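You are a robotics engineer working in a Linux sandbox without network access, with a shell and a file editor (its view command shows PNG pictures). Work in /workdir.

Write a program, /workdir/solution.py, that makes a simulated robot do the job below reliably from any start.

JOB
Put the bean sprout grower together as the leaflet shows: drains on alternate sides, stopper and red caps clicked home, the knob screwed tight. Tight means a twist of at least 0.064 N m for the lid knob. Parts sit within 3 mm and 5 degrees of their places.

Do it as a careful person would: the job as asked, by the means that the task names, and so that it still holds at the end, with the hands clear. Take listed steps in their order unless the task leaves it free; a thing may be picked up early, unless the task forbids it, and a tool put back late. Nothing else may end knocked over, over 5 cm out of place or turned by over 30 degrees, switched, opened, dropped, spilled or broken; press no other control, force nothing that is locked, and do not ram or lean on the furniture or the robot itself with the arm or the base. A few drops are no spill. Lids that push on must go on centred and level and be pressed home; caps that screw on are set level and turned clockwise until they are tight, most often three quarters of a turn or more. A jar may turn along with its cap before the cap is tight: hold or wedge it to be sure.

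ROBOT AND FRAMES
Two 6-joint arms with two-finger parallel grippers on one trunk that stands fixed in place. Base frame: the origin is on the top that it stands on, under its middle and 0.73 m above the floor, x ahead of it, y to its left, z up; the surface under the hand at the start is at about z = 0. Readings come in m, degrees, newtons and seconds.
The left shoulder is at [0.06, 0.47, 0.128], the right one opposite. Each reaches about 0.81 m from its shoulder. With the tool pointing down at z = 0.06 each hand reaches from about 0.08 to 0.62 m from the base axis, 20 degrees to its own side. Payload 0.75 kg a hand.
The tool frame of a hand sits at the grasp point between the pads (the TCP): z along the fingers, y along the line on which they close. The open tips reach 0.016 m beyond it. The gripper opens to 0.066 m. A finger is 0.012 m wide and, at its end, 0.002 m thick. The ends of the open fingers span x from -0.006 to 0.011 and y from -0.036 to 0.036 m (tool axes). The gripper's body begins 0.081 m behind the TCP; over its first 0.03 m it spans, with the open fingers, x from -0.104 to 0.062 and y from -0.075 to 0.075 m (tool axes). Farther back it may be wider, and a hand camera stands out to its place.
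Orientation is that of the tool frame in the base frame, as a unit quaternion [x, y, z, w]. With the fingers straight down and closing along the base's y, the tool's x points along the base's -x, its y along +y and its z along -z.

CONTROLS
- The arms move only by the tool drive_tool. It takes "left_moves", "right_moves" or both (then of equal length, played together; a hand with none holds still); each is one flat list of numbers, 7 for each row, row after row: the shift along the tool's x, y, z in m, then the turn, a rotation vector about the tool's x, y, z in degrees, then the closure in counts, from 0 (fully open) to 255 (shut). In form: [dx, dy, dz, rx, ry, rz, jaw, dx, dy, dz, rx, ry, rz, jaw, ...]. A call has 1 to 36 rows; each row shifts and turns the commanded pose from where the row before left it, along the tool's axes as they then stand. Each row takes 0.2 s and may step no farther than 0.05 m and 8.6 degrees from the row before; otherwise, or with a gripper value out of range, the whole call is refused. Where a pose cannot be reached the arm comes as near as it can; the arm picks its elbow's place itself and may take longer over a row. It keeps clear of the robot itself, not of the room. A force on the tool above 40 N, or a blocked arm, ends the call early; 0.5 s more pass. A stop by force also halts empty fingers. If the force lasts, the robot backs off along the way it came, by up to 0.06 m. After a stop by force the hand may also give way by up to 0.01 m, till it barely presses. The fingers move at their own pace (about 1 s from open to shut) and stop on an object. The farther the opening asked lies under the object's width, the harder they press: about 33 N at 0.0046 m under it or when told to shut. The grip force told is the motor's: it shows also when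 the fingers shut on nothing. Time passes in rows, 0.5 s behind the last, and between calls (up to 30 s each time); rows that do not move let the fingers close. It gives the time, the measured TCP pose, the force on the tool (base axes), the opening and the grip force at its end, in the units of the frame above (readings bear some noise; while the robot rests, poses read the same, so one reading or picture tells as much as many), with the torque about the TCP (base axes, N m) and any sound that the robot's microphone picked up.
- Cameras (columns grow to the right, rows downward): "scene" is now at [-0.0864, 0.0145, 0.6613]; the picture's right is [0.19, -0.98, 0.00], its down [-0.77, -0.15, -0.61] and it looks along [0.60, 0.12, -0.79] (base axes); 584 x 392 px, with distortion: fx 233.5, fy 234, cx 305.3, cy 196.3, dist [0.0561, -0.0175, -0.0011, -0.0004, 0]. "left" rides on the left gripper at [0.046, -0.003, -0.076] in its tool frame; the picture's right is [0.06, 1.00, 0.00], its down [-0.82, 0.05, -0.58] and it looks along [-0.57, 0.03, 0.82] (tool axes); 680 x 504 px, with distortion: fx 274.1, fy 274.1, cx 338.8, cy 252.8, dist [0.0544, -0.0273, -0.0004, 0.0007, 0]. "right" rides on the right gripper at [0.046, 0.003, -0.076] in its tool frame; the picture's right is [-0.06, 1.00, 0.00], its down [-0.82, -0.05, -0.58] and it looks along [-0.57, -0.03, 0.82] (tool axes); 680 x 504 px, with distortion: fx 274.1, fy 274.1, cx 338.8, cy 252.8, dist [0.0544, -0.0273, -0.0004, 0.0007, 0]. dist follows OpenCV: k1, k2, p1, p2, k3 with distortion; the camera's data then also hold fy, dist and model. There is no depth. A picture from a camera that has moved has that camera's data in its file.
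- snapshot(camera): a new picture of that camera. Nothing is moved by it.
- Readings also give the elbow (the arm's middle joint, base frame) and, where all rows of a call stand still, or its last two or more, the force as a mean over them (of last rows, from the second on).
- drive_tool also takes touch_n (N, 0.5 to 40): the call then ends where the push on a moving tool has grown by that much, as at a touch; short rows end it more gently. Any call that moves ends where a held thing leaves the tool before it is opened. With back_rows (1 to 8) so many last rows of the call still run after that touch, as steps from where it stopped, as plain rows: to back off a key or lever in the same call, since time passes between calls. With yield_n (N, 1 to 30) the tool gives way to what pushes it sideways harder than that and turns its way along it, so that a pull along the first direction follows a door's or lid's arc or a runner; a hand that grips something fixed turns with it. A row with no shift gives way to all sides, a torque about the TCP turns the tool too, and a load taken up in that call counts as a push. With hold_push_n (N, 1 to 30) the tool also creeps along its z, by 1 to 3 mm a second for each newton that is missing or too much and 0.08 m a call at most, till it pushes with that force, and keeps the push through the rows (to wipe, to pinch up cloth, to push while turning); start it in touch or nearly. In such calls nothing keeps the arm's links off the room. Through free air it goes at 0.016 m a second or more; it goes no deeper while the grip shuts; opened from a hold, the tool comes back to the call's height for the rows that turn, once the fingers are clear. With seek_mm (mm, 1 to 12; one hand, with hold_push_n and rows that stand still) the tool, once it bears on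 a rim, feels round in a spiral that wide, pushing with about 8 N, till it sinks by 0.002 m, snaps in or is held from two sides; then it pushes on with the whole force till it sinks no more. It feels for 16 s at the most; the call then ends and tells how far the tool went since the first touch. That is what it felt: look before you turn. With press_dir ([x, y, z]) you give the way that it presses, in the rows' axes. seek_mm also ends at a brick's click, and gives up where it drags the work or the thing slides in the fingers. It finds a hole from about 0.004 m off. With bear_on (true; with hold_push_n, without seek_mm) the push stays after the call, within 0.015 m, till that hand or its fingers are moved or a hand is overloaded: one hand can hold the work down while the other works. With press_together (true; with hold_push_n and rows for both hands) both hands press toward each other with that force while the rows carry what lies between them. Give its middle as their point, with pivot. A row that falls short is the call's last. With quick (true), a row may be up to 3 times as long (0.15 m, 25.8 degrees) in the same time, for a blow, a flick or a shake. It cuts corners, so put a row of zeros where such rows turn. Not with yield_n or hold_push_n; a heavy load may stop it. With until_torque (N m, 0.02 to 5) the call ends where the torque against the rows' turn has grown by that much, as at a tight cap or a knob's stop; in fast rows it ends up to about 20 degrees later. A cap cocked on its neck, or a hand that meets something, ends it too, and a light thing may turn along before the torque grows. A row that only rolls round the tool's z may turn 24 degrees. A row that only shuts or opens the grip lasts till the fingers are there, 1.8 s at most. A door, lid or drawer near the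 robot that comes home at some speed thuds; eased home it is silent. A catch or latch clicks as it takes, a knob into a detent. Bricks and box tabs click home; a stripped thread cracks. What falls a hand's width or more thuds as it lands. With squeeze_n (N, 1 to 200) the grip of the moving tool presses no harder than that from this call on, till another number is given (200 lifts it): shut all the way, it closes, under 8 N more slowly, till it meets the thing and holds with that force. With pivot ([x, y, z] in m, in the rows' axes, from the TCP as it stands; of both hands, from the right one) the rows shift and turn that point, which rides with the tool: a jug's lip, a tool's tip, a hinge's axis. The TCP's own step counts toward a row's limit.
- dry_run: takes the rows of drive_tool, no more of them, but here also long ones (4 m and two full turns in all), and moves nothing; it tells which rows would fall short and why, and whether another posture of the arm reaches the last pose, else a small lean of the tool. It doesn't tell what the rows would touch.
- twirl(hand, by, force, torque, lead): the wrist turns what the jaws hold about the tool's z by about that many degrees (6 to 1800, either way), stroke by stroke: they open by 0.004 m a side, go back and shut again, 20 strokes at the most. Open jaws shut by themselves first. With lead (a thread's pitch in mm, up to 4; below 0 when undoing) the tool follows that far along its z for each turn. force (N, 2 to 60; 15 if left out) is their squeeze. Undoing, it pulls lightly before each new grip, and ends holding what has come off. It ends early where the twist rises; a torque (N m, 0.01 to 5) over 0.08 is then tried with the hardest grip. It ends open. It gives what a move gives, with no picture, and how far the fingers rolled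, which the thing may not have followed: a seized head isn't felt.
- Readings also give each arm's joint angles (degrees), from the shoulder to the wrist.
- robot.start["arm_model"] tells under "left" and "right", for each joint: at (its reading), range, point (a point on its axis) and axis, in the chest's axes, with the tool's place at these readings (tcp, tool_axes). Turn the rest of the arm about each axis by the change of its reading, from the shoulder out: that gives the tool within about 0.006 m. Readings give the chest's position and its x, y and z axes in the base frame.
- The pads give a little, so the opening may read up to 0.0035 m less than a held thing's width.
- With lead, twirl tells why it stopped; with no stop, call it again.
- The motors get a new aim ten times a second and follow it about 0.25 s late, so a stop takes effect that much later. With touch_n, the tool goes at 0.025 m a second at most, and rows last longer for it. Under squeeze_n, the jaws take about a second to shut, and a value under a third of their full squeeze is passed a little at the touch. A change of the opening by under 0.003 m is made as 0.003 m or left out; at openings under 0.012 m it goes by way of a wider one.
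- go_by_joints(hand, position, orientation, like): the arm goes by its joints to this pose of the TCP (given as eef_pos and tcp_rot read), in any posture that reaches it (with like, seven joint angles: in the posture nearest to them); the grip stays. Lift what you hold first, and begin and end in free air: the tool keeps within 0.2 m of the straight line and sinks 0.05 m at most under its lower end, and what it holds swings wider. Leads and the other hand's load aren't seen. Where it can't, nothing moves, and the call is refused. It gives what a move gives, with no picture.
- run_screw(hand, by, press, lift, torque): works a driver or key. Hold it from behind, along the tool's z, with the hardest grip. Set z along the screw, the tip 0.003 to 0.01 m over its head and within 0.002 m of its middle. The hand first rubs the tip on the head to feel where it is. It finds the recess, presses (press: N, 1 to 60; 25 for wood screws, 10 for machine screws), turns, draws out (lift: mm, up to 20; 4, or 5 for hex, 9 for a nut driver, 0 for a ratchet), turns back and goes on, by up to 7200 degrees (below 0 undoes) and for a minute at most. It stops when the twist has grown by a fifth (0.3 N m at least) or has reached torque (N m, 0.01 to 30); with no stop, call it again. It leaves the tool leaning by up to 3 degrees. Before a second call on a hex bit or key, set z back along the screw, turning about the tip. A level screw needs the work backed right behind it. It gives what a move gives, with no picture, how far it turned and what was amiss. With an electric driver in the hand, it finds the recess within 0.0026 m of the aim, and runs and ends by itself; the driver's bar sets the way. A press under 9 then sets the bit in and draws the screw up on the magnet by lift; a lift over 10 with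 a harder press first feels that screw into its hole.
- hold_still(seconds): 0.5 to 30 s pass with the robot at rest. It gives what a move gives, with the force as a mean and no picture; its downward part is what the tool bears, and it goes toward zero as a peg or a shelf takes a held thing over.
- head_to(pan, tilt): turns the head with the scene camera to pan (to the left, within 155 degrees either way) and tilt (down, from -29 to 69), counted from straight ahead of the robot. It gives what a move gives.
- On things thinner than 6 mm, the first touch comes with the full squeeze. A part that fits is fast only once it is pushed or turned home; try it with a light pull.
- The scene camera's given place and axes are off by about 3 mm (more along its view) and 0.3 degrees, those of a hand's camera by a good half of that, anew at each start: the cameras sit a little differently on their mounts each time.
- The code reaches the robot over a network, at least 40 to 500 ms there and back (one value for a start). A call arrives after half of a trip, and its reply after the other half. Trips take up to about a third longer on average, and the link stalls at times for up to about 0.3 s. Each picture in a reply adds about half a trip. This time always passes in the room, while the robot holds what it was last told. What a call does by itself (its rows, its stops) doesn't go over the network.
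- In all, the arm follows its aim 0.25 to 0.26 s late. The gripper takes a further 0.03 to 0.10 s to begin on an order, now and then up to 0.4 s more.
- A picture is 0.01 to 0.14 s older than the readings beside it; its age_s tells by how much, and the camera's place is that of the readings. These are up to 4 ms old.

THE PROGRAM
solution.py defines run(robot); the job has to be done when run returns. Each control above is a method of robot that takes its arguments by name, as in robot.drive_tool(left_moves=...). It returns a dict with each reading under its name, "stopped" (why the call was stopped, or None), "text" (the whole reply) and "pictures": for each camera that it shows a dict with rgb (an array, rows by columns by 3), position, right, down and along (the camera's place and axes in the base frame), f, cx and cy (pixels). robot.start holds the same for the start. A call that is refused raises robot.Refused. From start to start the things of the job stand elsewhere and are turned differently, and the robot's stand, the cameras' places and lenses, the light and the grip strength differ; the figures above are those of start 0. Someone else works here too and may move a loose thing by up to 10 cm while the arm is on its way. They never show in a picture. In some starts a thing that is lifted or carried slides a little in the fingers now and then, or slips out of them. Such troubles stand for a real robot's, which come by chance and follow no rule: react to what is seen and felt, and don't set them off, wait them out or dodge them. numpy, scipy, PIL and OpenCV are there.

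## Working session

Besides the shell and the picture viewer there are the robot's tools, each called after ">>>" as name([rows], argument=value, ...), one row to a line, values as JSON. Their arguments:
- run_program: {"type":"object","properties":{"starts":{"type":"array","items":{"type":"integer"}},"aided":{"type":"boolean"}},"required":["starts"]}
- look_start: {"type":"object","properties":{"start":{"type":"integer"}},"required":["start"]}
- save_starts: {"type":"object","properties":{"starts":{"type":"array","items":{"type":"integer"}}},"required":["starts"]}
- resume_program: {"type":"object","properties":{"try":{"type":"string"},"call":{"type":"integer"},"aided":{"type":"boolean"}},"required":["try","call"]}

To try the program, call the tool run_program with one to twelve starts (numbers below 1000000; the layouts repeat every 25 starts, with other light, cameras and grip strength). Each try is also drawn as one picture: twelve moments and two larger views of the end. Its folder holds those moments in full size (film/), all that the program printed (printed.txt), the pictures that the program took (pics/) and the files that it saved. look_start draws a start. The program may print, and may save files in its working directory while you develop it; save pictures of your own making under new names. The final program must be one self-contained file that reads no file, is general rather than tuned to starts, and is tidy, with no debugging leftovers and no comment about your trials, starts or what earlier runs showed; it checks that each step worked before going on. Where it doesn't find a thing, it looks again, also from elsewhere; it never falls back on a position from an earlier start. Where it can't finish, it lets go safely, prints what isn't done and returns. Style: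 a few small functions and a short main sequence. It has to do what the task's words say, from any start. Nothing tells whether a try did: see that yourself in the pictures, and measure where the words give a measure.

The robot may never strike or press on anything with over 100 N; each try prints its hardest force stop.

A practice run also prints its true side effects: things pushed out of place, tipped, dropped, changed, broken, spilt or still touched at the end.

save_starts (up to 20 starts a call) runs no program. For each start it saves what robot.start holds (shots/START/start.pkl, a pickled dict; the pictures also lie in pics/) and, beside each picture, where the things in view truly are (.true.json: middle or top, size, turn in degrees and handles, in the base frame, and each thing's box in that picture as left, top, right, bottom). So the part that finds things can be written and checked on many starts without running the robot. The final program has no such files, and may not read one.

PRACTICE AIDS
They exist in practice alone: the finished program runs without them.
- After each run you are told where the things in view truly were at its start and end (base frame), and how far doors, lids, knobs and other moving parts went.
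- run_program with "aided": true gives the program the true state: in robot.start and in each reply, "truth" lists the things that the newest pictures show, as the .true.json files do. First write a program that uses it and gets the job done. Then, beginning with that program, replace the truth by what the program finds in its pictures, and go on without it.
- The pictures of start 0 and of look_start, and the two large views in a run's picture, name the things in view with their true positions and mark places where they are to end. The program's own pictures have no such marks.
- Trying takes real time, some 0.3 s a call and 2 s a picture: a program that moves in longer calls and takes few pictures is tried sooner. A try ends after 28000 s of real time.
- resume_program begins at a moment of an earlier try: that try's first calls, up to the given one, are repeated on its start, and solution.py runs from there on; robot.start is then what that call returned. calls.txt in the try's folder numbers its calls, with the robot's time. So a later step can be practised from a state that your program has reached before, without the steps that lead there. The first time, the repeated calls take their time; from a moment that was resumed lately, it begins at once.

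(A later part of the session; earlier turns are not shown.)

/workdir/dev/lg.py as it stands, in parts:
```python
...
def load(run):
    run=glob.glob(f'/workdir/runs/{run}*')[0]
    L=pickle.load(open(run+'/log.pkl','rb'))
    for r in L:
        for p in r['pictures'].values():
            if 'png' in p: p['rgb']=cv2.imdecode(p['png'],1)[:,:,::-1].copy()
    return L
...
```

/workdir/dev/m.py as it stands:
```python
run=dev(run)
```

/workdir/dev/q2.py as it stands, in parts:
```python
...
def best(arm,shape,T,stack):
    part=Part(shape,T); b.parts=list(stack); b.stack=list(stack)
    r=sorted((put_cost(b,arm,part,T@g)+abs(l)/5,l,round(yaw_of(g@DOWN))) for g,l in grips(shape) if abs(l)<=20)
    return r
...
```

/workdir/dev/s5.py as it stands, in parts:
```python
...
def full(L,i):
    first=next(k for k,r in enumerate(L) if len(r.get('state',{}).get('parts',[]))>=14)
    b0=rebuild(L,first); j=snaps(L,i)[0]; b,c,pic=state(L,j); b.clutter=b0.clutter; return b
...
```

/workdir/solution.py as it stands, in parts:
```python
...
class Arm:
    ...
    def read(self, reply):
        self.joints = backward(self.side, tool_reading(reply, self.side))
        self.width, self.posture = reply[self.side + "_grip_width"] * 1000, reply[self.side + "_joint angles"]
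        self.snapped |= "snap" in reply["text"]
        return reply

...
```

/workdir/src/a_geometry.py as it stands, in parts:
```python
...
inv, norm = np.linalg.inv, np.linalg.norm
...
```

View /workdir/pics/a.png

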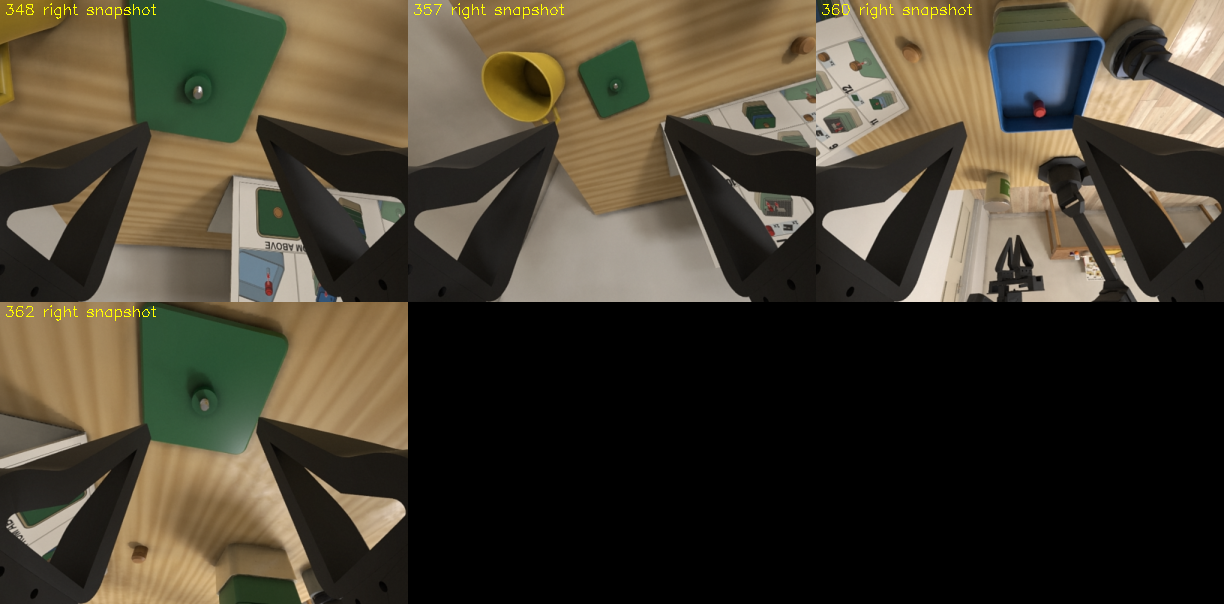

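```bash
cd /workdir/dev; cat build.py; python3 build.py; cd ..; awk 'length>120{print FILENAME": "FNR": "length}' solution.py; python3 -m pyflakes solution.py 2>&1 | head; grep -n "note\|LOG\|true_near\|open(" solution.py; python3 - <<'EOF'
import ast,re,collections
s=open('/workdir/solution.py').read(); t=ast.parse(s)
words=collections.Counter(re.findall(r'\w+',s))
for n in ast.walk(t):
    if isinstance(n,(ast.FunctionDef,ast.ClassDef)) and words[n.name]<2: print('unused def',n.name)
    if isinstance(n,ast.FunctionDef):
        st={x.id for x in ast.walk(n) if isinstance(x,ast.Name) and isinstance(x.ctx,ast.Store)}|{a.arg for a in n.args.args}
        ld={x.id for x in ast.walk(n) if isinstance(x,ast.Name) and isinstance(x.ctx,ast.Load)}
        if st-ld-{'_','self'}: print(n.name,st-ld-{'_','self'})
        if n.end_lineno-n.lineno>22: print('long',n.name,n.end_lineno-n.lineno)
for n in t.body:
    if isinstance(n,ast.Assign):
        for x in ast.walk(n):
            if isinstance(x,ast.Name) and isinstance(x.ctx,ast.Store) and words[x.id]<2: print('unused const',x.id)
print(len(s.split('\n')), len(re.findall(r'\n\n\n\n',s)))
EOF
```

```text
import glob,sys,re
def src(extra=()):
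    return ''.join(open(f).read() for f in sorted(glob.glob('/workdir/src/?_*.py'))+list(extra))
if __name__=='__main__':
    s=src(sys.argv[1:]).rstrip()+'\n'
    if not sys.argv[1:]:
        s=re.sub(r'(?m)^ *note\(.*\n','',s)
        s=re.sub(r'\n+(# -{20,})',r'\n\n\n\1',s); s=re.sub(r'(# -{20,}.*)\n+',r'\1\n\n',s)
    compile(s,'solution.py','exec'); open('/workdir/solution.py','w').write(s); print(len(s.split('\n')),'lines')
1772 lines
python3.13: No module named pyflakes
1345:    """Whether a picture shows the top of the stack where it was. If it shows it elsewhere, that is noted."""
long align 24
long refine 23
long calibrate 23
unused def run
long survey 25
1772 0
```

```bash
cd /workdir; cp solution.py dev/clean049.py
```

```text
(no output)
```

>>> run_program(starts=[380,381,382,383,384,385,386,387,388,389,390,391])

```text
start 380: the program ran to its end; ended at 823 s after 445 calls; force stops 0; side effects: none; picture: runs/049_start380/film.png
truly, at the start (base frame, m): drip basin middle [0.29, 0.005, 0.028], turned -92.0 degrees; sprouting tray middle [0.232, 0.164, 0.022], turned -79.0 degrees; seed mesh middle [0.251, -0.152, 0.012], turned -108.0 degrees; sprouting tray middle [0.263, 0.347, 0.022], turned -94.0 degrees; seed mesh middle [0.169, -0.314, 0.012], turned -87.0 degrees; sprouting tray middle [0.43, 0.186, 0.022], turned -87.0 degrees; seed mesh middle [0.452, -0.168, 0.012], turned -86.0 degrees; watering tray middle [0.484, 0.344, 0.022], turned -77.0 degrees; grower lid middle [0.413, -0.325, 0.018], turned -73.0 degrees; basin stopper middle [0.457, 0.059, 0.017], turned -103.0 degrees; siphon cap middle [0.404, 0.068, 0.012], turned -94.0 degrees; siphon cap middle [0.405, 0.012, 0.012], turned -79.0 degrees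; siphon cap middle [0.347, -0.152, 0.012], turned -92.0 degrees; siphon cap middle [0.396, -0.029, 0.012], turned -73.0 degrees; lid knob middle [0.469, -0.013, 0.013], turned -93.0 degrees; sprout grower leaflet middle [0.685, -0.085, 0.133], turned -87.0 degrees
truly, at the end (base frame, m): drip basin middle [0.193, -0.001, 0.028], turned -94.0 degrees; sprouting tray middle [0.193, -0.001, 0.071], turned -94.0 degrees; sprouting tray middle [0.193, -0.002, 0.147], turned -94.0 degrees; sprouting tray middle [0.193, -0.002, 0.109], turned 86.0 degrees; watering tray middle [0.193, -0.003, 0.185], turned 86.0 degrees; grower lid middle [0.193, -0.003, 0.219], turned -94.0 degrees; lid knob middle [0.193, -0.003, 0.238], turned -51.0 degrees; mung bean tin middle [0.342, 0.51, 0.067], turned -90.0 degrees; rinsing jug middle [0.351, -0.51, 0.06], turned -90.0 degrees
The grower is put together.

start 381: the program ran to its end; ended at 859 s after 460 calls; force stops 0; side effects: none; picture: runs/049_start381/film.png
truly, at the start (base frame, m): drip basin middle [0.267, -0.021, 0.028], turned -91.0 degrees; sprouting tray middle [0.179, 0.154, 0.022], turned -116.0 degrees; seed mesh middle [0.254, -0.175, 0.012], turned -89.0 degrees; sprouting tray middle [0.24, 0.341, 0.022], turned -76.0 degrees; seed mesh middle [0.194, -0.34, 0.012], turned -91.0 degrees; sprouting tray middle [0.388, 0.152, 0.022], turned -94.0 degrees; seed mesh middle [0.425, -0.156, 0.012], turned -78.0 degrees; watering tray middle [0.421, 0.326, 0.022], turned -59.0 degrees; grower lid middle [0.44, -0.334, 0.018], turned -76.0 degrees; basin stopper middle [0.486, 0.062, 0.017], turned -92.0 degrees; siphon cap middle [0.429, 0.053, 0.012], turned -63.0 degrees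; siphon cap middle [0.373, -0.039, 0.012], turned -88.0 degrees; siphon cap middle [0.362, 0.022, 0.012], turned -92.0 degrees; siphon cap middle [0.422, -0.018, 0.012], turned -102.0 degrees; lid knob middle [0.47, 0.002, 0.013], turned -108.0 degrees; sprout grower leaflet middle [0.656, -0.015, 0.133], turned -82.0 degrees
truly, at the end (base frame, m): drip basin middle [0.207, -0.023, 0.028], turned -92.0 degrees; sprouting tray middle [0.206, -0.023, 0.071], turned -92.0 degrees; sprouting tray middle [0.207, -0.023, 0.147], turned -92.0 degrees; sprouting tray middle [0.207, -0.023, 0.109], turned 88.0 degrees; watering tray middle [0.207, -0.024, 0.185], turned 88.0 degrees; grower lid middle [0.207, -0.024, 0.219], turned -92.0 degrees; lid knob middle [0.207, -0.024, 0.238], turned -51.0 degrees; mung bean tin middle [0.342, 0.51, 0.067], turned -90.0 degrees; rinsing jug middle [0.351, -0.51, 0.06], turned -90.0 degrees
The grower is put together.

start 382: the program ran to its end; ended at 859 s after 481 calls; force stops 0; side effects: none; picture: runs/049_start382/film.png
truly, at the start (base frame, m): drip basin middle [0.246, -0.066, 0.028], turned -91.0 degrees; sprouting tray middle [0.173, 0.113, 0.022], turned -103.0 degrees; seed mesh middle [0.239, -0.219, 0.012], turned -81.0 degrees; sprouting tray middle [0.23, 0.298, 0.022], turned -80.0 degrees; seed mesh middle [0.214, -0.397, 0.012], turned -66.0 degrees; sprouting tray middle [0.446, 0.126, 0.022], turned -89.0 degrees; seed mesh middle [0.422, -0.242, 0.012], turned -88.0 degrees; watering tray middle [0.458, 0.304, 0.022], turned -99.0 degrees; grower lid middle [0.407, -0.384, 0.018], turned -91.0 degrees; basin stopper middle [0.497, -0.032, 0.017], turned -84.0 degrees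; siphon cap middle [0.44, 0.001, 0.012], turned -77.0 degrees; siphon cap middle [0.449, -0.051, 0.012], turned -119.0 degrees; siphon cap middle [0.413, -0.044, 0.012], turned -91.0 degrees; siphon cap middle [0.462, -0.096, 0.012], turned -85.0 degrees; lid knob middle [0.352, -0.053, 0.013], turned -66.0 degrees; sprout grower leaflet middle [0.659, -0.176, 0.133], turned -98.0 degrees
truly, at the end (base frame, m): drip basin middle [0.21, -0.039, 0.028], turned -90.0 degrees; sprouting tray middle [0.21, -0.039, 0.071], turned -91.0 degrees; sprouting tray middle [0.21, -0.038, 0.109], turned 89.0 degrees; sprouting tray middle [0.211, -0.038, 0.147], turned -91.0 degrees; watering tray middle [0.211, -0.038, 0.185], turned 89.0 degrees; grower lid middle [0.211, -0.038, 0.219], turned -91.0 degrees; lid knob middle [0.211, -0.038, 0.238], turned -142.0 degrees; mung bean tin middle [0.342, 0.46, 0.067], turned -90.0 degrees; rinsing jug middle [0.351, -0.56, 0.06], turned -90.0 degrees
The grower is put together.

start 383: the program ran to its end; ended at 740 s after 431 calls; force stops 0; side effects: none; picture: runs/049_start383/film.png
truly, at the start (base frame, m): drip basin middle [0.257, 0.02, 0.028], turned -92.0 degrees; sprouting tray middle [0.229, 0.175, 0.022], turned -84.0 degrees; seed mesh middle [0.206, -0.157, 0.012], turned -62.0 degrees; sprouting tray middle [0.261, 0.354, 0.022], turned -95.0 degrees; seed mesh middle [0.216, -0.323, 0.012], turned -72.0 degrees; sprouting tray middle [0.437, 0.178, 0.022], turned -95.0 degrees; seed mesh middle [0.385, -0.148, 0.012], turned -94.0 degrees; watering tray middle [0.465, 0.352, 0.022], turned -110.0 degrees; grower lid middle [0.433, -0.333, 0.018], turned -90.0 degrees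; basin stopper middle [0.509, 0.004, 0.017], turned -99.0 degrees; siphon cap middle [0.342, 0.131, 0.012], turned -73.0 degrees; siphon cap middle [0.365, -0.059, 0.012], turned -91.0 degrees; siphon cap middle [0.445, 0.044, 0.012], turned -81.0 degrees; siphon cap middle [0.482, -0.094, 0.012], turned -84.0 degrees; lid knob middle [0.359, -0.005, 0.013], turned -85.0 degrees; mung bean tin middle [0.342, 0.51, 0.067], turned -90.0 degrees
truly, at the end (base frame, m): drip basin middle [0.213, 0.012, 0.028], turned -92.0 degrees; sprouting tray middle [0.213, 0.012, 0.071], turned -92.0 degrees; sprouting tray middle [0.213, 0.012, 0.109], turned 88.0 degrees; sprouting tray middle [0.213, 0.013, 0.147], turned -92.0 degrees; watering tray middle [0.213, 0.013, 0.185], turned 88.0 degrees; grower lid middle [0.213, 0.014, 0.219], turned -92.0 degrees; lid knob middle [0.213, 0.014, 0.238], turned -28.0 degrees; mung bean tin middle [0.342, 0.51, 0.067], turned -90.0 degrees; rinsing jug middle [0.351, -0.51, 0.06], turned -90.0 degrees
The grower is put together.

start 384: the program ran to its end; ended at 747 s after 448 calls; force stops 0; side effects: none; picture: runs/049_start384/film.png
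truly, at the start (base frame, m): drip basin middle [0.268, 0.002, 0.028], turned -77.0 degrees; sprouting tray middle [0.21, 0.176, 0.022], turned -94.0 degrees; seed mesh middle [0.233, -0.155, 0.012], turned -89.0 degrees; sprouting tray middle [0.256, 0.356, 0.022], turned -84.0 degrees; seed mesh middle [0.213, -0.323, 0.012], turned -60.0 degrees; sprouting tray middle [0.449, 0.154, 0.022], turned -94.0 degrees; seed mesh middle [0.44, -0.17, 0.012], turned -94.0 degrees; watering tray middle [0.443, 0.304, 0.022], turned -94.0 degrees; grower lid middle [0.493, -0.317, 0.018], turned -90.0 degrees; basin stopper middle [0.464, 0.042, 0.017], turned -90.0 degrees; siphon cap middle [0.332, 0.15, 0.012], turned -65.0 degrees; siphon cap middle [0.452, -0.01, 0.012], turned -107.0 degrees; siphon cap middle [0.423, 0.046, 0.012], turned -75.0 degrees; siphon cap middle [0.413, -0.047, 0.012], turned -72.0 degrees; lid knob middle [0.5, -0.01, 0.013], turned -93.0 degrees; sprout grower leaflet middle [0.631, 0.077, 0.133], turned -90.0 degrees
truly, at the end (base frame, m): drip basin middle [0.206, -0.012, 0.028], turned -89.0 degrees; sprouting tray middle [0.207, -0.012, 0.071], turned -90.0 degrees; sprouting tray middle [0.207, -0.013, 0.147], turned -90.0 degrees; sprouting tray middle [0.207, -0.012, 0.109], turned 90.0 degrees; watering tray middle [0.207, -0.013, 0.185], turned 90.0 degrees; grower lid middle [0.207, -0.013, 0.219], turned -89.0 degrees; lid knob middle [0.207, -0.013, 0.238], turned -3.0 degrees; mung bean tin middle [0.342, 0.51, 0.067], turned -90.0 degrees; rinsing jug middle [0.351, -0.51, 0.06], turned -90.0 degrees
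The grower is put together.

start 385: the program ran to its end; ended at 750 s after 434 calls; force stops 0; side effects: none; picture: runs/049_start385/film.png
truly, at the start (base frame, m): drip basin middle [0.279, -0.051, 0.028], turned -102.0 degrees; sprouting tray middle [0.204, 0.128, 0.022], turned -97.0 degrees; seed mesh middle [0.192, -0.223, 0.012], turned -80.0 degrees; sprouting tray middle [0.201, 0.291, 0.022], turned -99.0 degrees; seed mesh middle [0.237, -0.396, 0.012], turned -83.0 degrees; sprouting tray middle [0.388, 0.12, 0.022], turned -82.0 degrees; seed mesh middle [0.388, -0.235, 0.012], turned -116.0 degrees; watering tray middle [0.499, 0.29, 0.022], turned -110.0 degrees; grower lid middle [0.463, -0.405, 0.018], turned -73.0 degrees; basin stopper middle [0.482, 0.009, 0.017], turned -70.0 degrees; siphon cap middle [0.438, 0.018, 0.012], turned -92.0 degrees; siphon cap middle [0.418, -0.033, 0.012], turned -79.0 degrees; siphon cap middle [0.388, 0.004, 0.012], turned -100.0 degrees; siphon cap middle [0.409, -0.095, 0.012], turned -101.0 degrees; lid knob middle [0.475, -0.065, 0.013], turned -87.0 degrees; mung bean tin middle [0.342, 0.46, 0.067], turned -90.0 degrees
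truly, at the end (base frame, m): drip basin middle [0.208, -0.031, 0.028], turned -104.0 degrees; sprouting tray middle [0.208, -0.032, 0.071], turned -104.0 degrees; sprouting tray middle [0.208, -0.033, 0.147], turned -104.0 degrees; sprouting tray middle [0.208, -0.032, 0.109], turned 76.0 degrees; watering tray middle [0.209, -0.033, 0.185], turned 76.0 degrees; grower lid middle [0.209, -0.033, 0.219], turned -103.0 degrees; lid knob middle [0.209, -0.033, 0.238], turned 0.0 degrees; mung bean tin middle [0.342, 0.46, 0.067], turned -90.0 degrees; rinsing jug middle [0.351, -0.56, 0.06], turned -90.0 degrees
The grower is put together.

start 386: the program ran to its end; ended at 780 s after 454 calls; force stops 0; side effects: none; picture: runs/049_start386/film.png
truly, at the start (base frame, m): drip basin middle [0.244, -0.008, 0.028], turned -91.0 degrees; sprouting tray middle [0.19, 0.155, 0.022], turned -102.0 degrees; seed mesh middle [0.231, -0.169, 0.012], turned -113.0 degrees; sprouting tray middle [0.239, 0.348, 0.022], turned -67.0 degrees; seed mesh middle [0.222, -0.35, 0.012], turned -103.0 degrees; sprouting tray middle [0.397, 0.181, 0.022], turned -91.0 degrees; seed mesh middle [0.394, -0.152, 0.012], turned -93.0 degrees; watering tray middle [0.509, 0.332, 0.022], turned -90.0 degrees; grower lid middle [0.406, -0.323, 0.018], turned -85.0 degrees; basin stopper middle [0.448, 0.051, 0.017], turned -91.0 degrees; siphon cap middle [0.459, -0.014, 0.012], turned -68.0 degrees; siphon cap middle [0.339, -0.053, 0.012], turned -82.0 degrees; siphon cap middle [0.382, -0.055, 0.012], turned -77.0 degrees; siphon cap middle [0.46, -0.064, 0.012], turned -73.0 degrees; lid knob middle [0.357, 0.046, 0.013], turned -121.0 degrees; mung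 bean tin middle [0.342, 0.51, 0.067], turned -90.0 degrees
truly, at the end (base frame, m): drip basin middle [0.205, -0.009, 0.028], turned -90.0 degrees; sprouting tray middle [0.205, -0.01, 0.071], turned -90.0 degrees; sprouting tray middle [0.205, -0.011, 0.147], turned -90.0 degrees; sprouting tray middle [0.205, -0.01, 0.109], turned 90.0 degrees; watering tray middle [0.205, -0.012, 0.185], turned 90.0 degrees; grower lid middle [0.205, -0.012, 0.219], turned -90.0 degrees; lid knob middle [0.205, -0.012, 0.238], turned 180.0 degrees; mung bean tin middle [0.342, 0.51, 0.067], turned -90.0 degrees; rinsing jug middle [0.351, -0.51, 0.06], turned -90.0 degrees
The grower is put together.

start 387: the program ran to its end; ended at 859 s after 448 calls; force stops 0; side effects: none; picture: runs/049_start387/film.png
truly, at the start (base frame, m): drip basin middle [0.268, -0.001, 0.028], turned -83.0 degrees; sprouting tray middle [0.242, 0.175, 0.022], turned -93.0 degrees; seed mesh middle [0.263, -0.163, 0.012], turned -80.0 degrees; sprouting tray middle [0.251, 0.353, 0.022], turned -78.0 degrees; seed mesh middle [0.258, -0.325, 0.012], turned -60.0 degrees; sprouting tray middle [0.43, 0.17, 0.022], turned -97.0 degrees; seed mesh middle [0.449, -0.153, 0.012], turned -97.0 degrees; watering tray middle [0.425, 0.364, 0.022], turned -93.0 degrees; grower lid middle [0.482, -0.325, 0.018], turned -103.0 degrees; basin stopper middle [0.515, 0.056, 0.017], turned -76.0 degrees; siphon cap middle [0.462, 0.036, 0.012], turned -91.0 degrees; siphon cap middle [0.37, 0.03, 0.012], turned -103.0 degrees; siphon cap middle [0.412, -0.057, 0.012], turned -72.0 degrees; siphon cap middle [0.42, -0.003, 0.012], turned -69.0 degrees; lid knob middle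 [0.498, -0.026, 0.013], turned -82.0 degrees; sprout grower leaflet middle [0.659, 0.116, 0.133], turned -86.0 degrees
truly, at the end (base frame, m): drip basin middle [0.205, -0.02, 0.028], turned -89.0 degrees; sprouting tray middle [0.205, -0.02, 0.071], turned -89.0 degrees; sprouting tray middle [0.205, -0.021, 0.109], turned 91.0 degrees; sprouting tray middle [0.205, -0.022, 0.147], turned -89.0 degrees; watering tray middle [0.205, -0.022, 0.185], turned 91.0 degrees; grower lid middle [0.205, -0.023, 0.219], turned -89.0 degrees; lid knob middle [0.205, -0.023, 0.238], turned -51.0 degrees; mung bean tin middle [0.342, 0.51, 0.067], turned -90.0 degrees; rinsing jug middle [0.351, -0.51, 0.06], turned -90.0 degrees
The grower is put together.

start 388: the program ran to its end; ended at 765 s after 452 calls; force stops 0; side effects: none; picture: runs/049_start388/film.png
truly, at the start (base frame, m): drip basin middle [0.282, -0.004, 0.028], turned -88.0 degrees; sprouting tray middle [0.197, 0.157, 0.022], turned -91.0 degrees; seed mesh middle [0.254, -0.165, 0.012], turned -84.0 degrees; sprouting tray middle [0.242, 0.344, 0.022], turned -79.0 degrees; seed mesh middle [0.225, -0.36, 0.012], turned -91.0 degrees; sprouting tray middle [0.368, 0.177, 0.022], turned -78.0 degrees; seed mesh middle [0.464, -0.164, 0.012], turned -101.0 degrees; watering tray middle [0.458, 0.359, 0.022], turned -99.0 degrees; grower lid middle [0.415, -0.329, 0.018], turned -91.0 degrees; basin stopper middle [0.476, 0.129, 0.017], turned -59.0 degrees; siphon cap middle [0.381, 0.055, 0.012], turned -70.0 degrees; siphon cap middle [0.44, 0.051, 0.012], turned -95.0 degrees; siphon cap middle [0.395, -0.045, 0.012], turned -89.0 degrees; siphon cap middle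 [0.379, -0.007, 0.012], turned -78.0 degrees; lid knob middle [0.463, 0.002, 0.013], turned -99.0 degrees; mung bean tin middle [0.342, 0.51, 0.067], turned -90.0 degrees
truly, at the end (base frame, m): drip basin middle [0.211, -0.014, 0.028], turned -89.0 degrees; sprouting tray middle [0.211, -0.015, 0.071], turned -89.0 degrees; sprouting tray middle [0.211, -0.016, 0.147], turned -89.0 degrees; sprouting tray middle [0.211, -0.015, 0.109], turned 91.0 degrees; watering tray middle [0.211, -0.017, 0.185], turned 91.0 degrees; grower lid middle [0.211, -0.017, 0.219], turned -89.0 degrees; lid knob middle [0.211, -0.017, 0.238], turned -113.0 degrees; mung bean tin middle [0.342, 0.51, 0.067], turned -90.0 degrees; rinsing jug middle [0.351, -0.51, 0.06], turned -90.0 degrees
The grower is put together.

start 389: the program ran to its end; ended at 719 s after 437 calls; force stops 0; side effects: none; picture: runs/049_start389/film.png
truly, at the start (base frame, m): drip basin middle [0.258, -0.012, 0.028], turned -81.0 degrees; sprouting tray middle [0.204, 0.167, 0.022], turned -86.0 degrees; seed mesh middle [0.22, -0.172, 0.012], turned -103.0 degrees; sprouting tray middle [0.258, 0.351, 0.022], turned -105.0 degrees; seed mesh middle [0.239, -0.337, 0.012], turned -67.0 degrees; sprouting tray middle [0.378, 0.155, 0.022], turned -86.0 degrees; seed mesh middle [0.42, -0.148, 0.012], turned -88.0 degrees; watering tray middle [0.46, 0.363, 0.022], turned -100.0 degrees; grower lid middle [0.401, -0.312, 0.018], turned -90.0 degrees; basin stopper middle [0.449, 0.049, 0.017], turned -93.0 degrees; siphon cap middle [0.37, 0.041, 0.012], turned -89.0 degrees; siphon cap middle [0.409, 0.018, 0.012], turned -97.0 degrees; siphon cap middle [0.395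, -0.045, 0.012], turned -109.0 degrees; siphon cap middle [0.452, -0.06, 0.012], turned -90.0 degrees; lid knob middle [0.462, -0.021, 0.013], turned -91.0 degrees; mung bean tin middle [0.342, 0.51, 0.067], turned -90.0 degrees
truly, at the end (base frame, m): drip basin middle [0.211, -0.014, 0.028], turned -89.0 degrees; sprouting tray middle [0.212, -0.013, 0.071], turned -89.0 degrees; sprouting tray middle [0.212, -0.012, 0.147], turned -89.0 degrees; sprouting tray middle [0.212, -0.013, 0.109], turned 91.0 degrees; watering tray middle [0.212, -0.012, 0.185], turned 91.0 degrees; grower lid middle [0.212, -0.011, 0.219], turned -89.0 degrees; lid knob middle [0.212, -0.011, 0.238], turned -1.0 degrees; mung bean tin middle [0.342, 0.51, 0.067], turned -90.0 degrees; rinsing jug middle [0.351, -0.51, 0.06], turned -90.0 degrees
The grower is put together.

start 390: the program ran to its end; ended at 765 s after 441 calls; force stops 0; side effects: none; picture: runs/049_start390/film.png
truly, at the start (base frame, m): drip basin middle [0.282, 0.009, 0.028], turned -107.0 degrees; sprouting tray middle [0.245, 0.181, 0.022], turned -96.0 degrees; seed mesh middle [0.243, -0.169, 0.012], turned -72.0 degrees; sprouting tray middle [0.248, 0.351, 0.022], turned -97.0 degrees; seed mesh middle [0.237, -0.345, 0.012], turned -63.0 degrees; sprouting tray middle [0.403, 0.181, 0.022], turned -92.0 degrees; seed mesh middle [0.397, -0.158, 0.012], turned -86.0 degrees; watering tray middle [0.467, 0.34, 0.022], turned -87.0 degrees; grower lid middle [0.408, -0.324, 0.018], turned -99.0 degrees; basin stopper middle [0.475, 0.065, 0.017], turned -120.0 degrees; siphon cap middle [0.419, 0.066, 0.012], turned -99.0 degrees; siphon cap middle [0.399, 0.022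, 0.012], turned -95.0 degrees; siphon cap middle [0.419, -0.023, 0.012], turned -108.0 degrees; siphon cap middle [0.447, -0.066, 0.012], turned -112.0 degrees; lid knob middle [0.474, 0.003, 0.013], turned -75.0 degrees; mung bean tin middle [0.342, 0.51, 0.067], turned -90.0 degrees
truly, at the end (base frame, m): drip basin middle [0.207, -0.011, 0.028], turned -103.0 degrees; sprouting tray middle [0.208, -0.012, 0.071], turned -104.0 degrees; sprouting tray middle [0.208, -0.012, 0.109], turned 76.0 degrees; sprouting tray middle [0.208, -0.012, 0.147], turned -104.0 degrees; watering tray middle [0.208, -0.012, 0.185], turned 76.0 degrees; grower lid middle [0.208, -0.012, 0.219], turned -103.0 degrees; lid knob middle [0.208, -0.012, 0.238], turned -112.0 degrees; mung bean tin middle [0.342, 0.51, 0.067], turned -90.0 degrees; rinsing jug middle [0.351, -0.51, 0.06], turned -90.0 degrees
The grower is put together.

start 391: the program ran to its end; ended at 836 s after 474 calls; force stops 0; side effects: none; picture: runs/049_start391/film.png
truly, at the start (base frame, m): drip basin middle [0.277, 0.012, 0.028], turned -79.0 degrees; sprouting tray middle [0.224, 0.187, 0.022], turned -91.0 degrees; seed mesh middle [0.187, -0.17, 0.012], turned -95.0 degrees; sprouting tray middle [0.253, 0.338, 0.022], turned -89.0 degrees; seed mesh middle [0.221, -0.352, 0.012], turned -57.0 degrees; sprouting tray middle [0.405, 0.183, 0.022], turned -94.0 degrees; seed mesh middle [0.429, -0.199, 0.012], turned -84.0 degrees; watering tray middle [0.427, 0.356, 0.022], turned -87.0 degrees; grower lid middle [0.469, -0.357, 0.018], turned -81.0 degrees; basin stopper middle [0.504, 0.043, 0.017], turned -96.0 degrees; siphon cap middle [0.453, 0.024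, 0.012], turned -78.0 degrees; siphon cap middle [0.417, -0.08, 0.012], turned -103.0 degrees; siphon cap middle [0.326, -0.105, 0.012], turned -120.0 degrees; siphon cap middle [0.503, -0.03, 0.012], turned -114.0 degrees; lid knob middle [0.491, -0.106, 0.013], turned -88.0 degrees; sprout grower leaflet middle [0.663, 0.048, 0.133], turned -85.0 degrees
truly, at the end (base frame, m): drip basin middle [0.199, -0.019, 0.028], turned -89.0 degrees; sprouting tray middle [0.2, -0.019, 0.071], turned -89.0 degrees; sprouting tray middle [0.2, -0.02, 0.109], turned 91.0 degrees; sprouting tray middle [0.2, -0.02, 0.147], turned -89.0 degrees; watering tray middle [0.2, -0.02, 0.185], turned 92.0 degrees; grower lid middle [0.2, -0.02, 0.219], turned -88.0 degrees; lid knob middle [0.2, -0.02, 0.238], turned -10.0 degrees; mung bean tin middle [0.342, 0.51, 0.067], turned -90.0 degrees; rinsing jug middle [0.351, -0.51, 0.06], turned -90.0 degrees
Trying again: the green tray is not in the fingers.
The grower is put together.
```

```bash
cd /workdir; ls runs/049_start391 runs/049_start391/film; ls runs/049_start391/pics | head -8; ls runs/049_start391/pics | wc -l; cat runs/049_start391/printed.txt; sed -n '1,5p' runs/049_start391/calls.txt; grep -c snap\  runs/049_start391/calls.txt; python3 -c "
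import json,glob
f=sorted(glob.glob('/workdir/runs/049_start391/pics/*.json'))[20]; print(f, open(f).read()[:600])"
```

```text
runs/049_start391:
calls.txt
film
film.png
pics
printed.txt
solution.py

runs/049_start391/film:
00_0s.png
01_36s.png
02_63s.png
03_105s.png
04_145s.png
05_206s.png
06_256s.png
07_358s.png
08_499s.png
09_649s.png
10_729s.png
11_836s.png
000_left.json
000_left.png
000_right.json
000_right.png
000_scene.json
000_scene.png
007_scene.json
007_scene.png
194
Trying again: the green tray is not in the fingers.
The grower is put together.
1 1.2 s head_to
2 2.0 s go_by_joints
3 4.7 s drive_tool
4 5.6 s go_by_joints
5 8.3 s drive_tool
0
/workdir/runs/049_start391/pics/105_right.json {"position": [0.1133, -0.1858, 0.2145], "right": [-0.9506, 0.1771, -0.2553], "down": [-0.1351, 0.5044, 0.8528], "along": [0.2797, 0.8451, -0.4555], "f": 274.1, "cx": 338.8, "cy": 252.8, "fy": 274.1, "dist": [0.0544, -0.0273, -0.0004, 0.0007, 0], "model": "radial", "age_s": 0.03}
```

View /workdir/runs/049_start391/film.png

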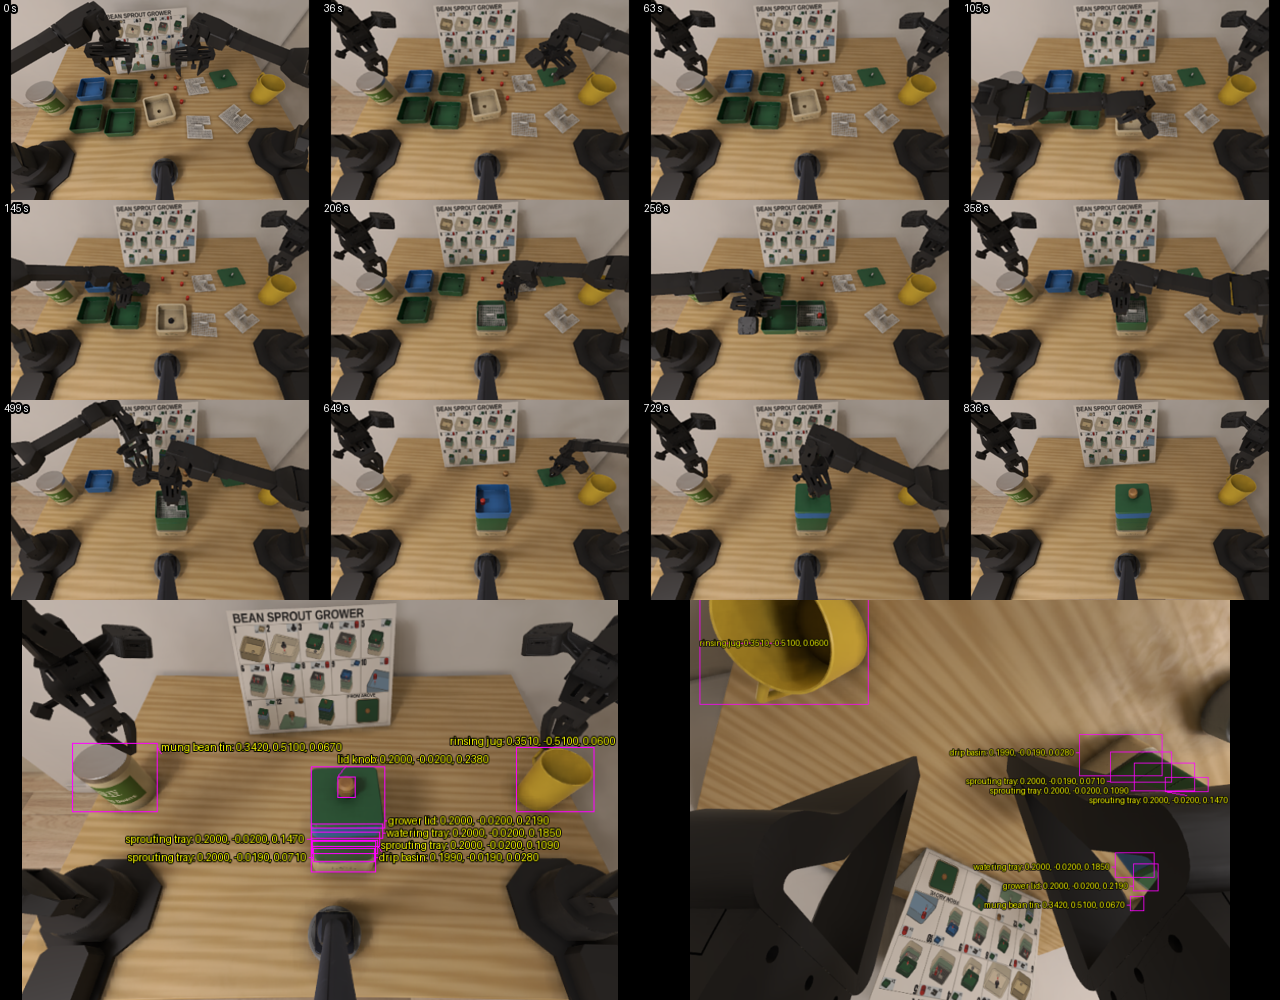

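```bash
cd /workdir/dev; cat > layers.py <<'EOF'
# layers.py RUN start:x:y ... : the watching hand's view of each layer just before the next one covers it
import sys,glob,json,cv2,numpy as np
rows=[]
for a in sys.argv[2:]:
    s,x,y=a.split(':'); d=f'/workdir/runs/{sys.argv[1]}_start{s}/pics/'
    pics=[(f,json.load(open(f))) for f in sorted(glob.glob(d+'*.json')) if 'scene' not in f and 'true' not in f]
    row=[]; after=''
    for rim in (55,93,131,169,207):
        P=np.array([float(x),float(y),rim-12]); best=None
        for f,c in pics:
            v=P-np.array(c['position'])*1e3; z=v@c['along']; r=np.linalg.norm(v)
            if not(60<r<300) or z<0.7*r or -v[2]/r<0.5: continue
            u=np.array([v@c['right'],v@c['down']])/z*c['f']+[c['cx'],c['cy']]; k=95*c['f']/z
            if r<200: continue
            im=cv2.imread(f[:-4]+'png'); M=np.array([[80/k,0,80-u[0]*80/k],[0,80/k,80-u[1]*80/k]]); im=cv2.warpAffine(im,M,(160,160))
            b,g,rr=[im[35:125,35:125,i].astype(float) for i in range(3)]
            red=((rr>1.9*g)&(rr>50)).sum(); white=((b>0.62*rr)&(rr>0.95*g)&(rr>70)).sum(); blue=(b>1.3*rr+10).sum(); green=(g>1.15*rr+3).sum()
            if rim==55: ok=green<200 and blue<50 and red<20 and (rr[25:65,25:65]<60).sum()>30
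            elif rim==207: ok=red>25 and blue>2000
            else: ok=red>25 and white>500 and blue<300
            up=abs(-v[2]/r-0.68)
            aim=np.linalg.norm(np.array([float(x),float(y),rim+10])-np.array(c['position'])*1e3)
            if ok and f>after and abs(aim-240)<14 and best is None: best=f,im
        if best: after=best[0]; im=best[1]; cv2.putText(im,s+' '+best[0].split('/')[-1][:3],(2,12),0,0.42,(0,255,255),1)
        else: im=np.zeros((160,160,3),np.uint8)
        row.append(im)
    rows.append(np.hstack(row))
h=(len(rows)+1)//2
while len(rows)<2*h: rows.append(rows[0]*0)
cv2.imwrite('/workdir/pics/a.png',np.hstack([np.vstack(rows[:h]),np.full((160*h,12,3),255,np.uint8),np.vstack(rows[h:])]))
EOF
python3 layers.py 049 380:193:-2 381:207:-23 382:210:-38 383:213:12 384:207:-12 385:208:-32 386:205:-10 387:205:-21 388:211:-15 389:212:-13 390:208:-12 391:200:-20
```

```text
(no output)
```

View /workdir/pics/a.png

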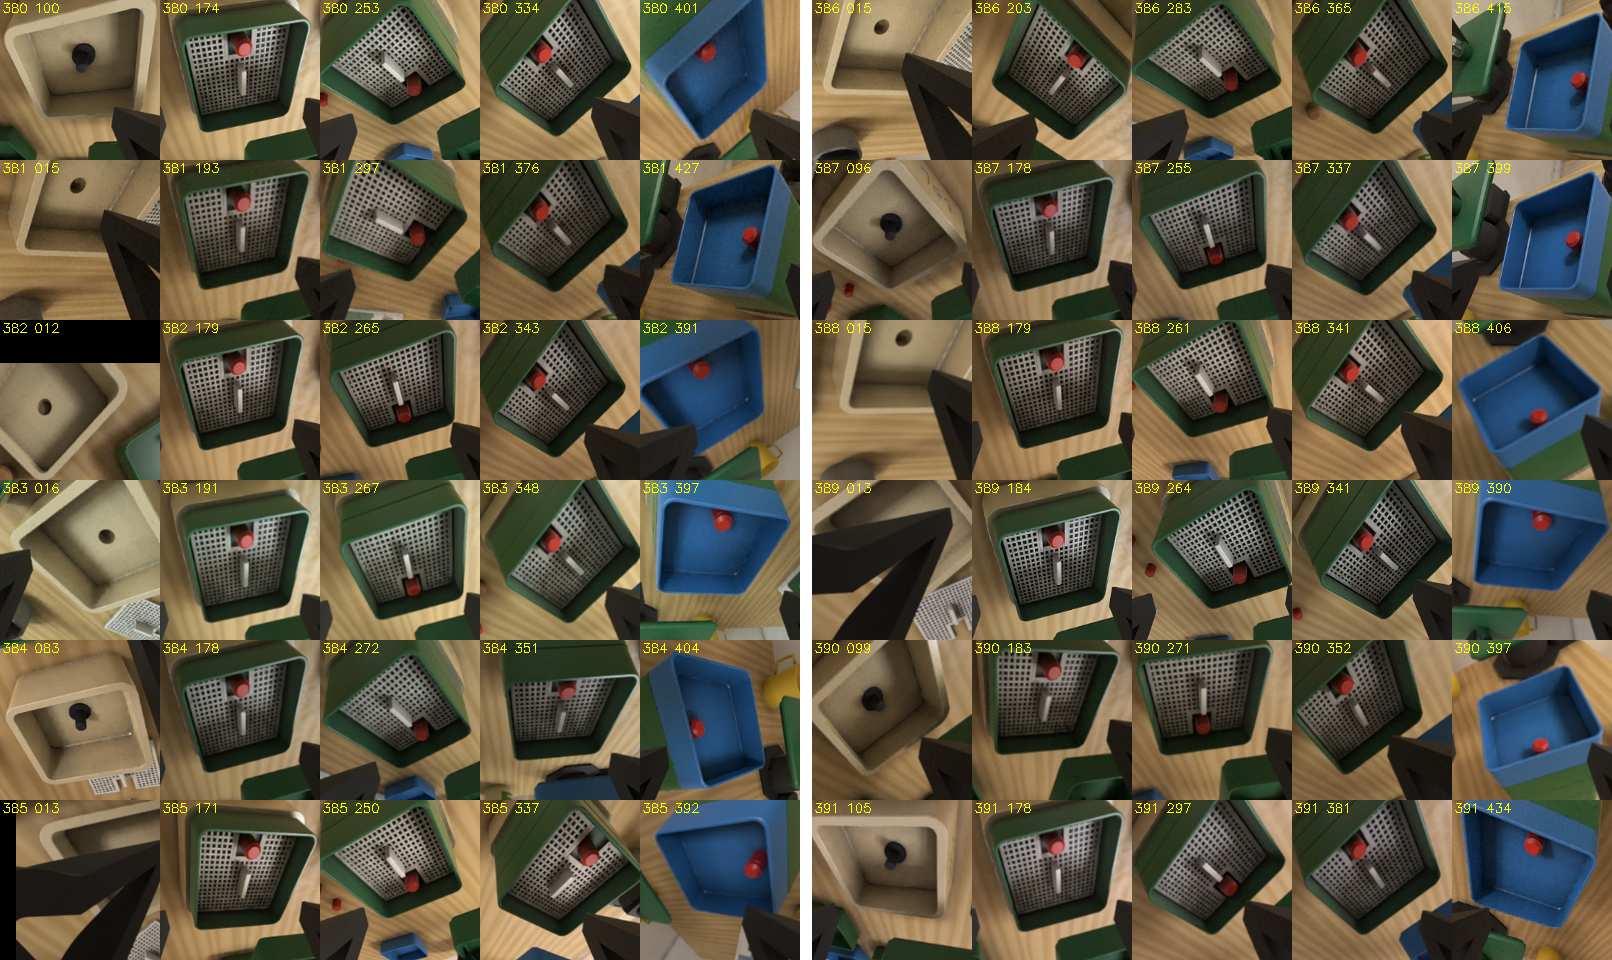

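```bash
cd /workdir/dev; sed -i "s/row=\[\]; after=''/row=[]; after=d+'050'/" layers.py; python3 layers.py 049 380:193:-2 381:207:-23 382:210:-38 383:213:12 384:207:-12 385:208:-32 386:205:-10 387:205:-21 388:211:-15 389:212:-13 390:208:-12 391:200:-20; python3 - <<'EOF'
import cv2,numpy as np,glob
a=cv2.imread('/workdir/pics/a.png'); t=[a[160*i:160*i+160,x:x+160] for x in(0,812) for i in range(6)]
top=np.vstack([np.hstack(t[:6]),np.hstack(t[6:])])
fs=[f for f in sorted(glob.glob('/workdir/runs/049_start391/pics/*.png')) if 262<=int(f.split('/')[-1][:3])<=296]
print([f.split('/')[-1] for f in fs])
ims=[]
for f in fs[:9]:
    im=cv2.resize(cv2.imread(f),(320,237)); cv2.putText(im,f.split('/')[-1],(3,14),0,0.5,(0,255,255),1); ims.append(im)
while len(ims)%3: ims.append(ims[0]*0)
cv2.imwrite('/workdir/pics/b.png',np.vstack([top]+[np.hstack(ims[i:i+3]) for i in range(0,len(ims),3)]))
EOF
```

```text
['264_left.png', '268_left.png', '277_right.png', '281_left.png', '283_left.png', '285_left.png', '287_left.png', '294_left.png']
```

View /workdir/pics/b.png

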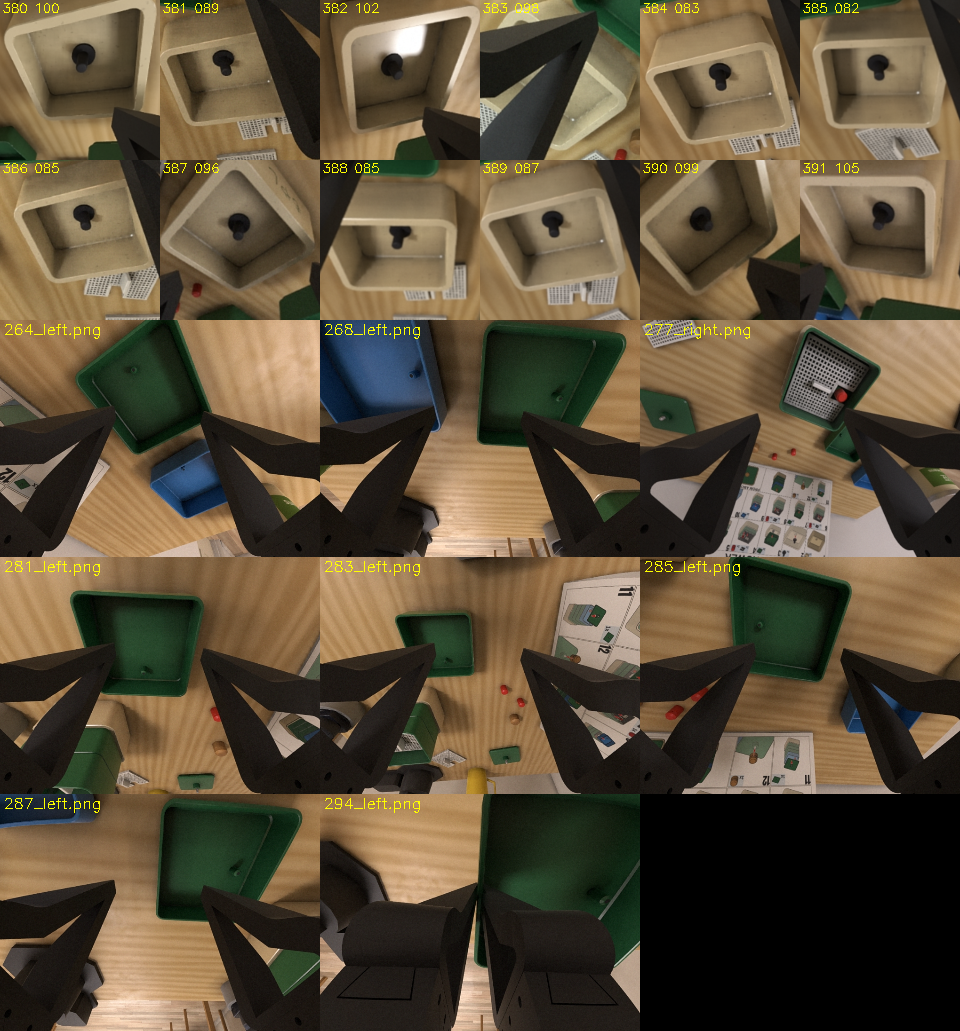

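```bash
cd /workdir/dev; python3 - <<'EOF'
import cv2,numpy as np,glob
fs=[f for f in sorted(glob.glob('/workdir/runs/049_start383/pics/*.png')) if 100<=int(f.split('/')[-1][:3])<=125][:3]
ims=[]
for f in fs:
    im=cv2.resize(cv2.imread(f),(400,296)); cv2.putText(im,f.split('/')[-1],(3,14),0,0.5,(0,255,255),1); ims.append(im)
cv2.imwrite('/workdir/pics/b.png',np.hstack(ims))
EOF
python3 build.py logger.py m.py
```

```text
1869 lines
```

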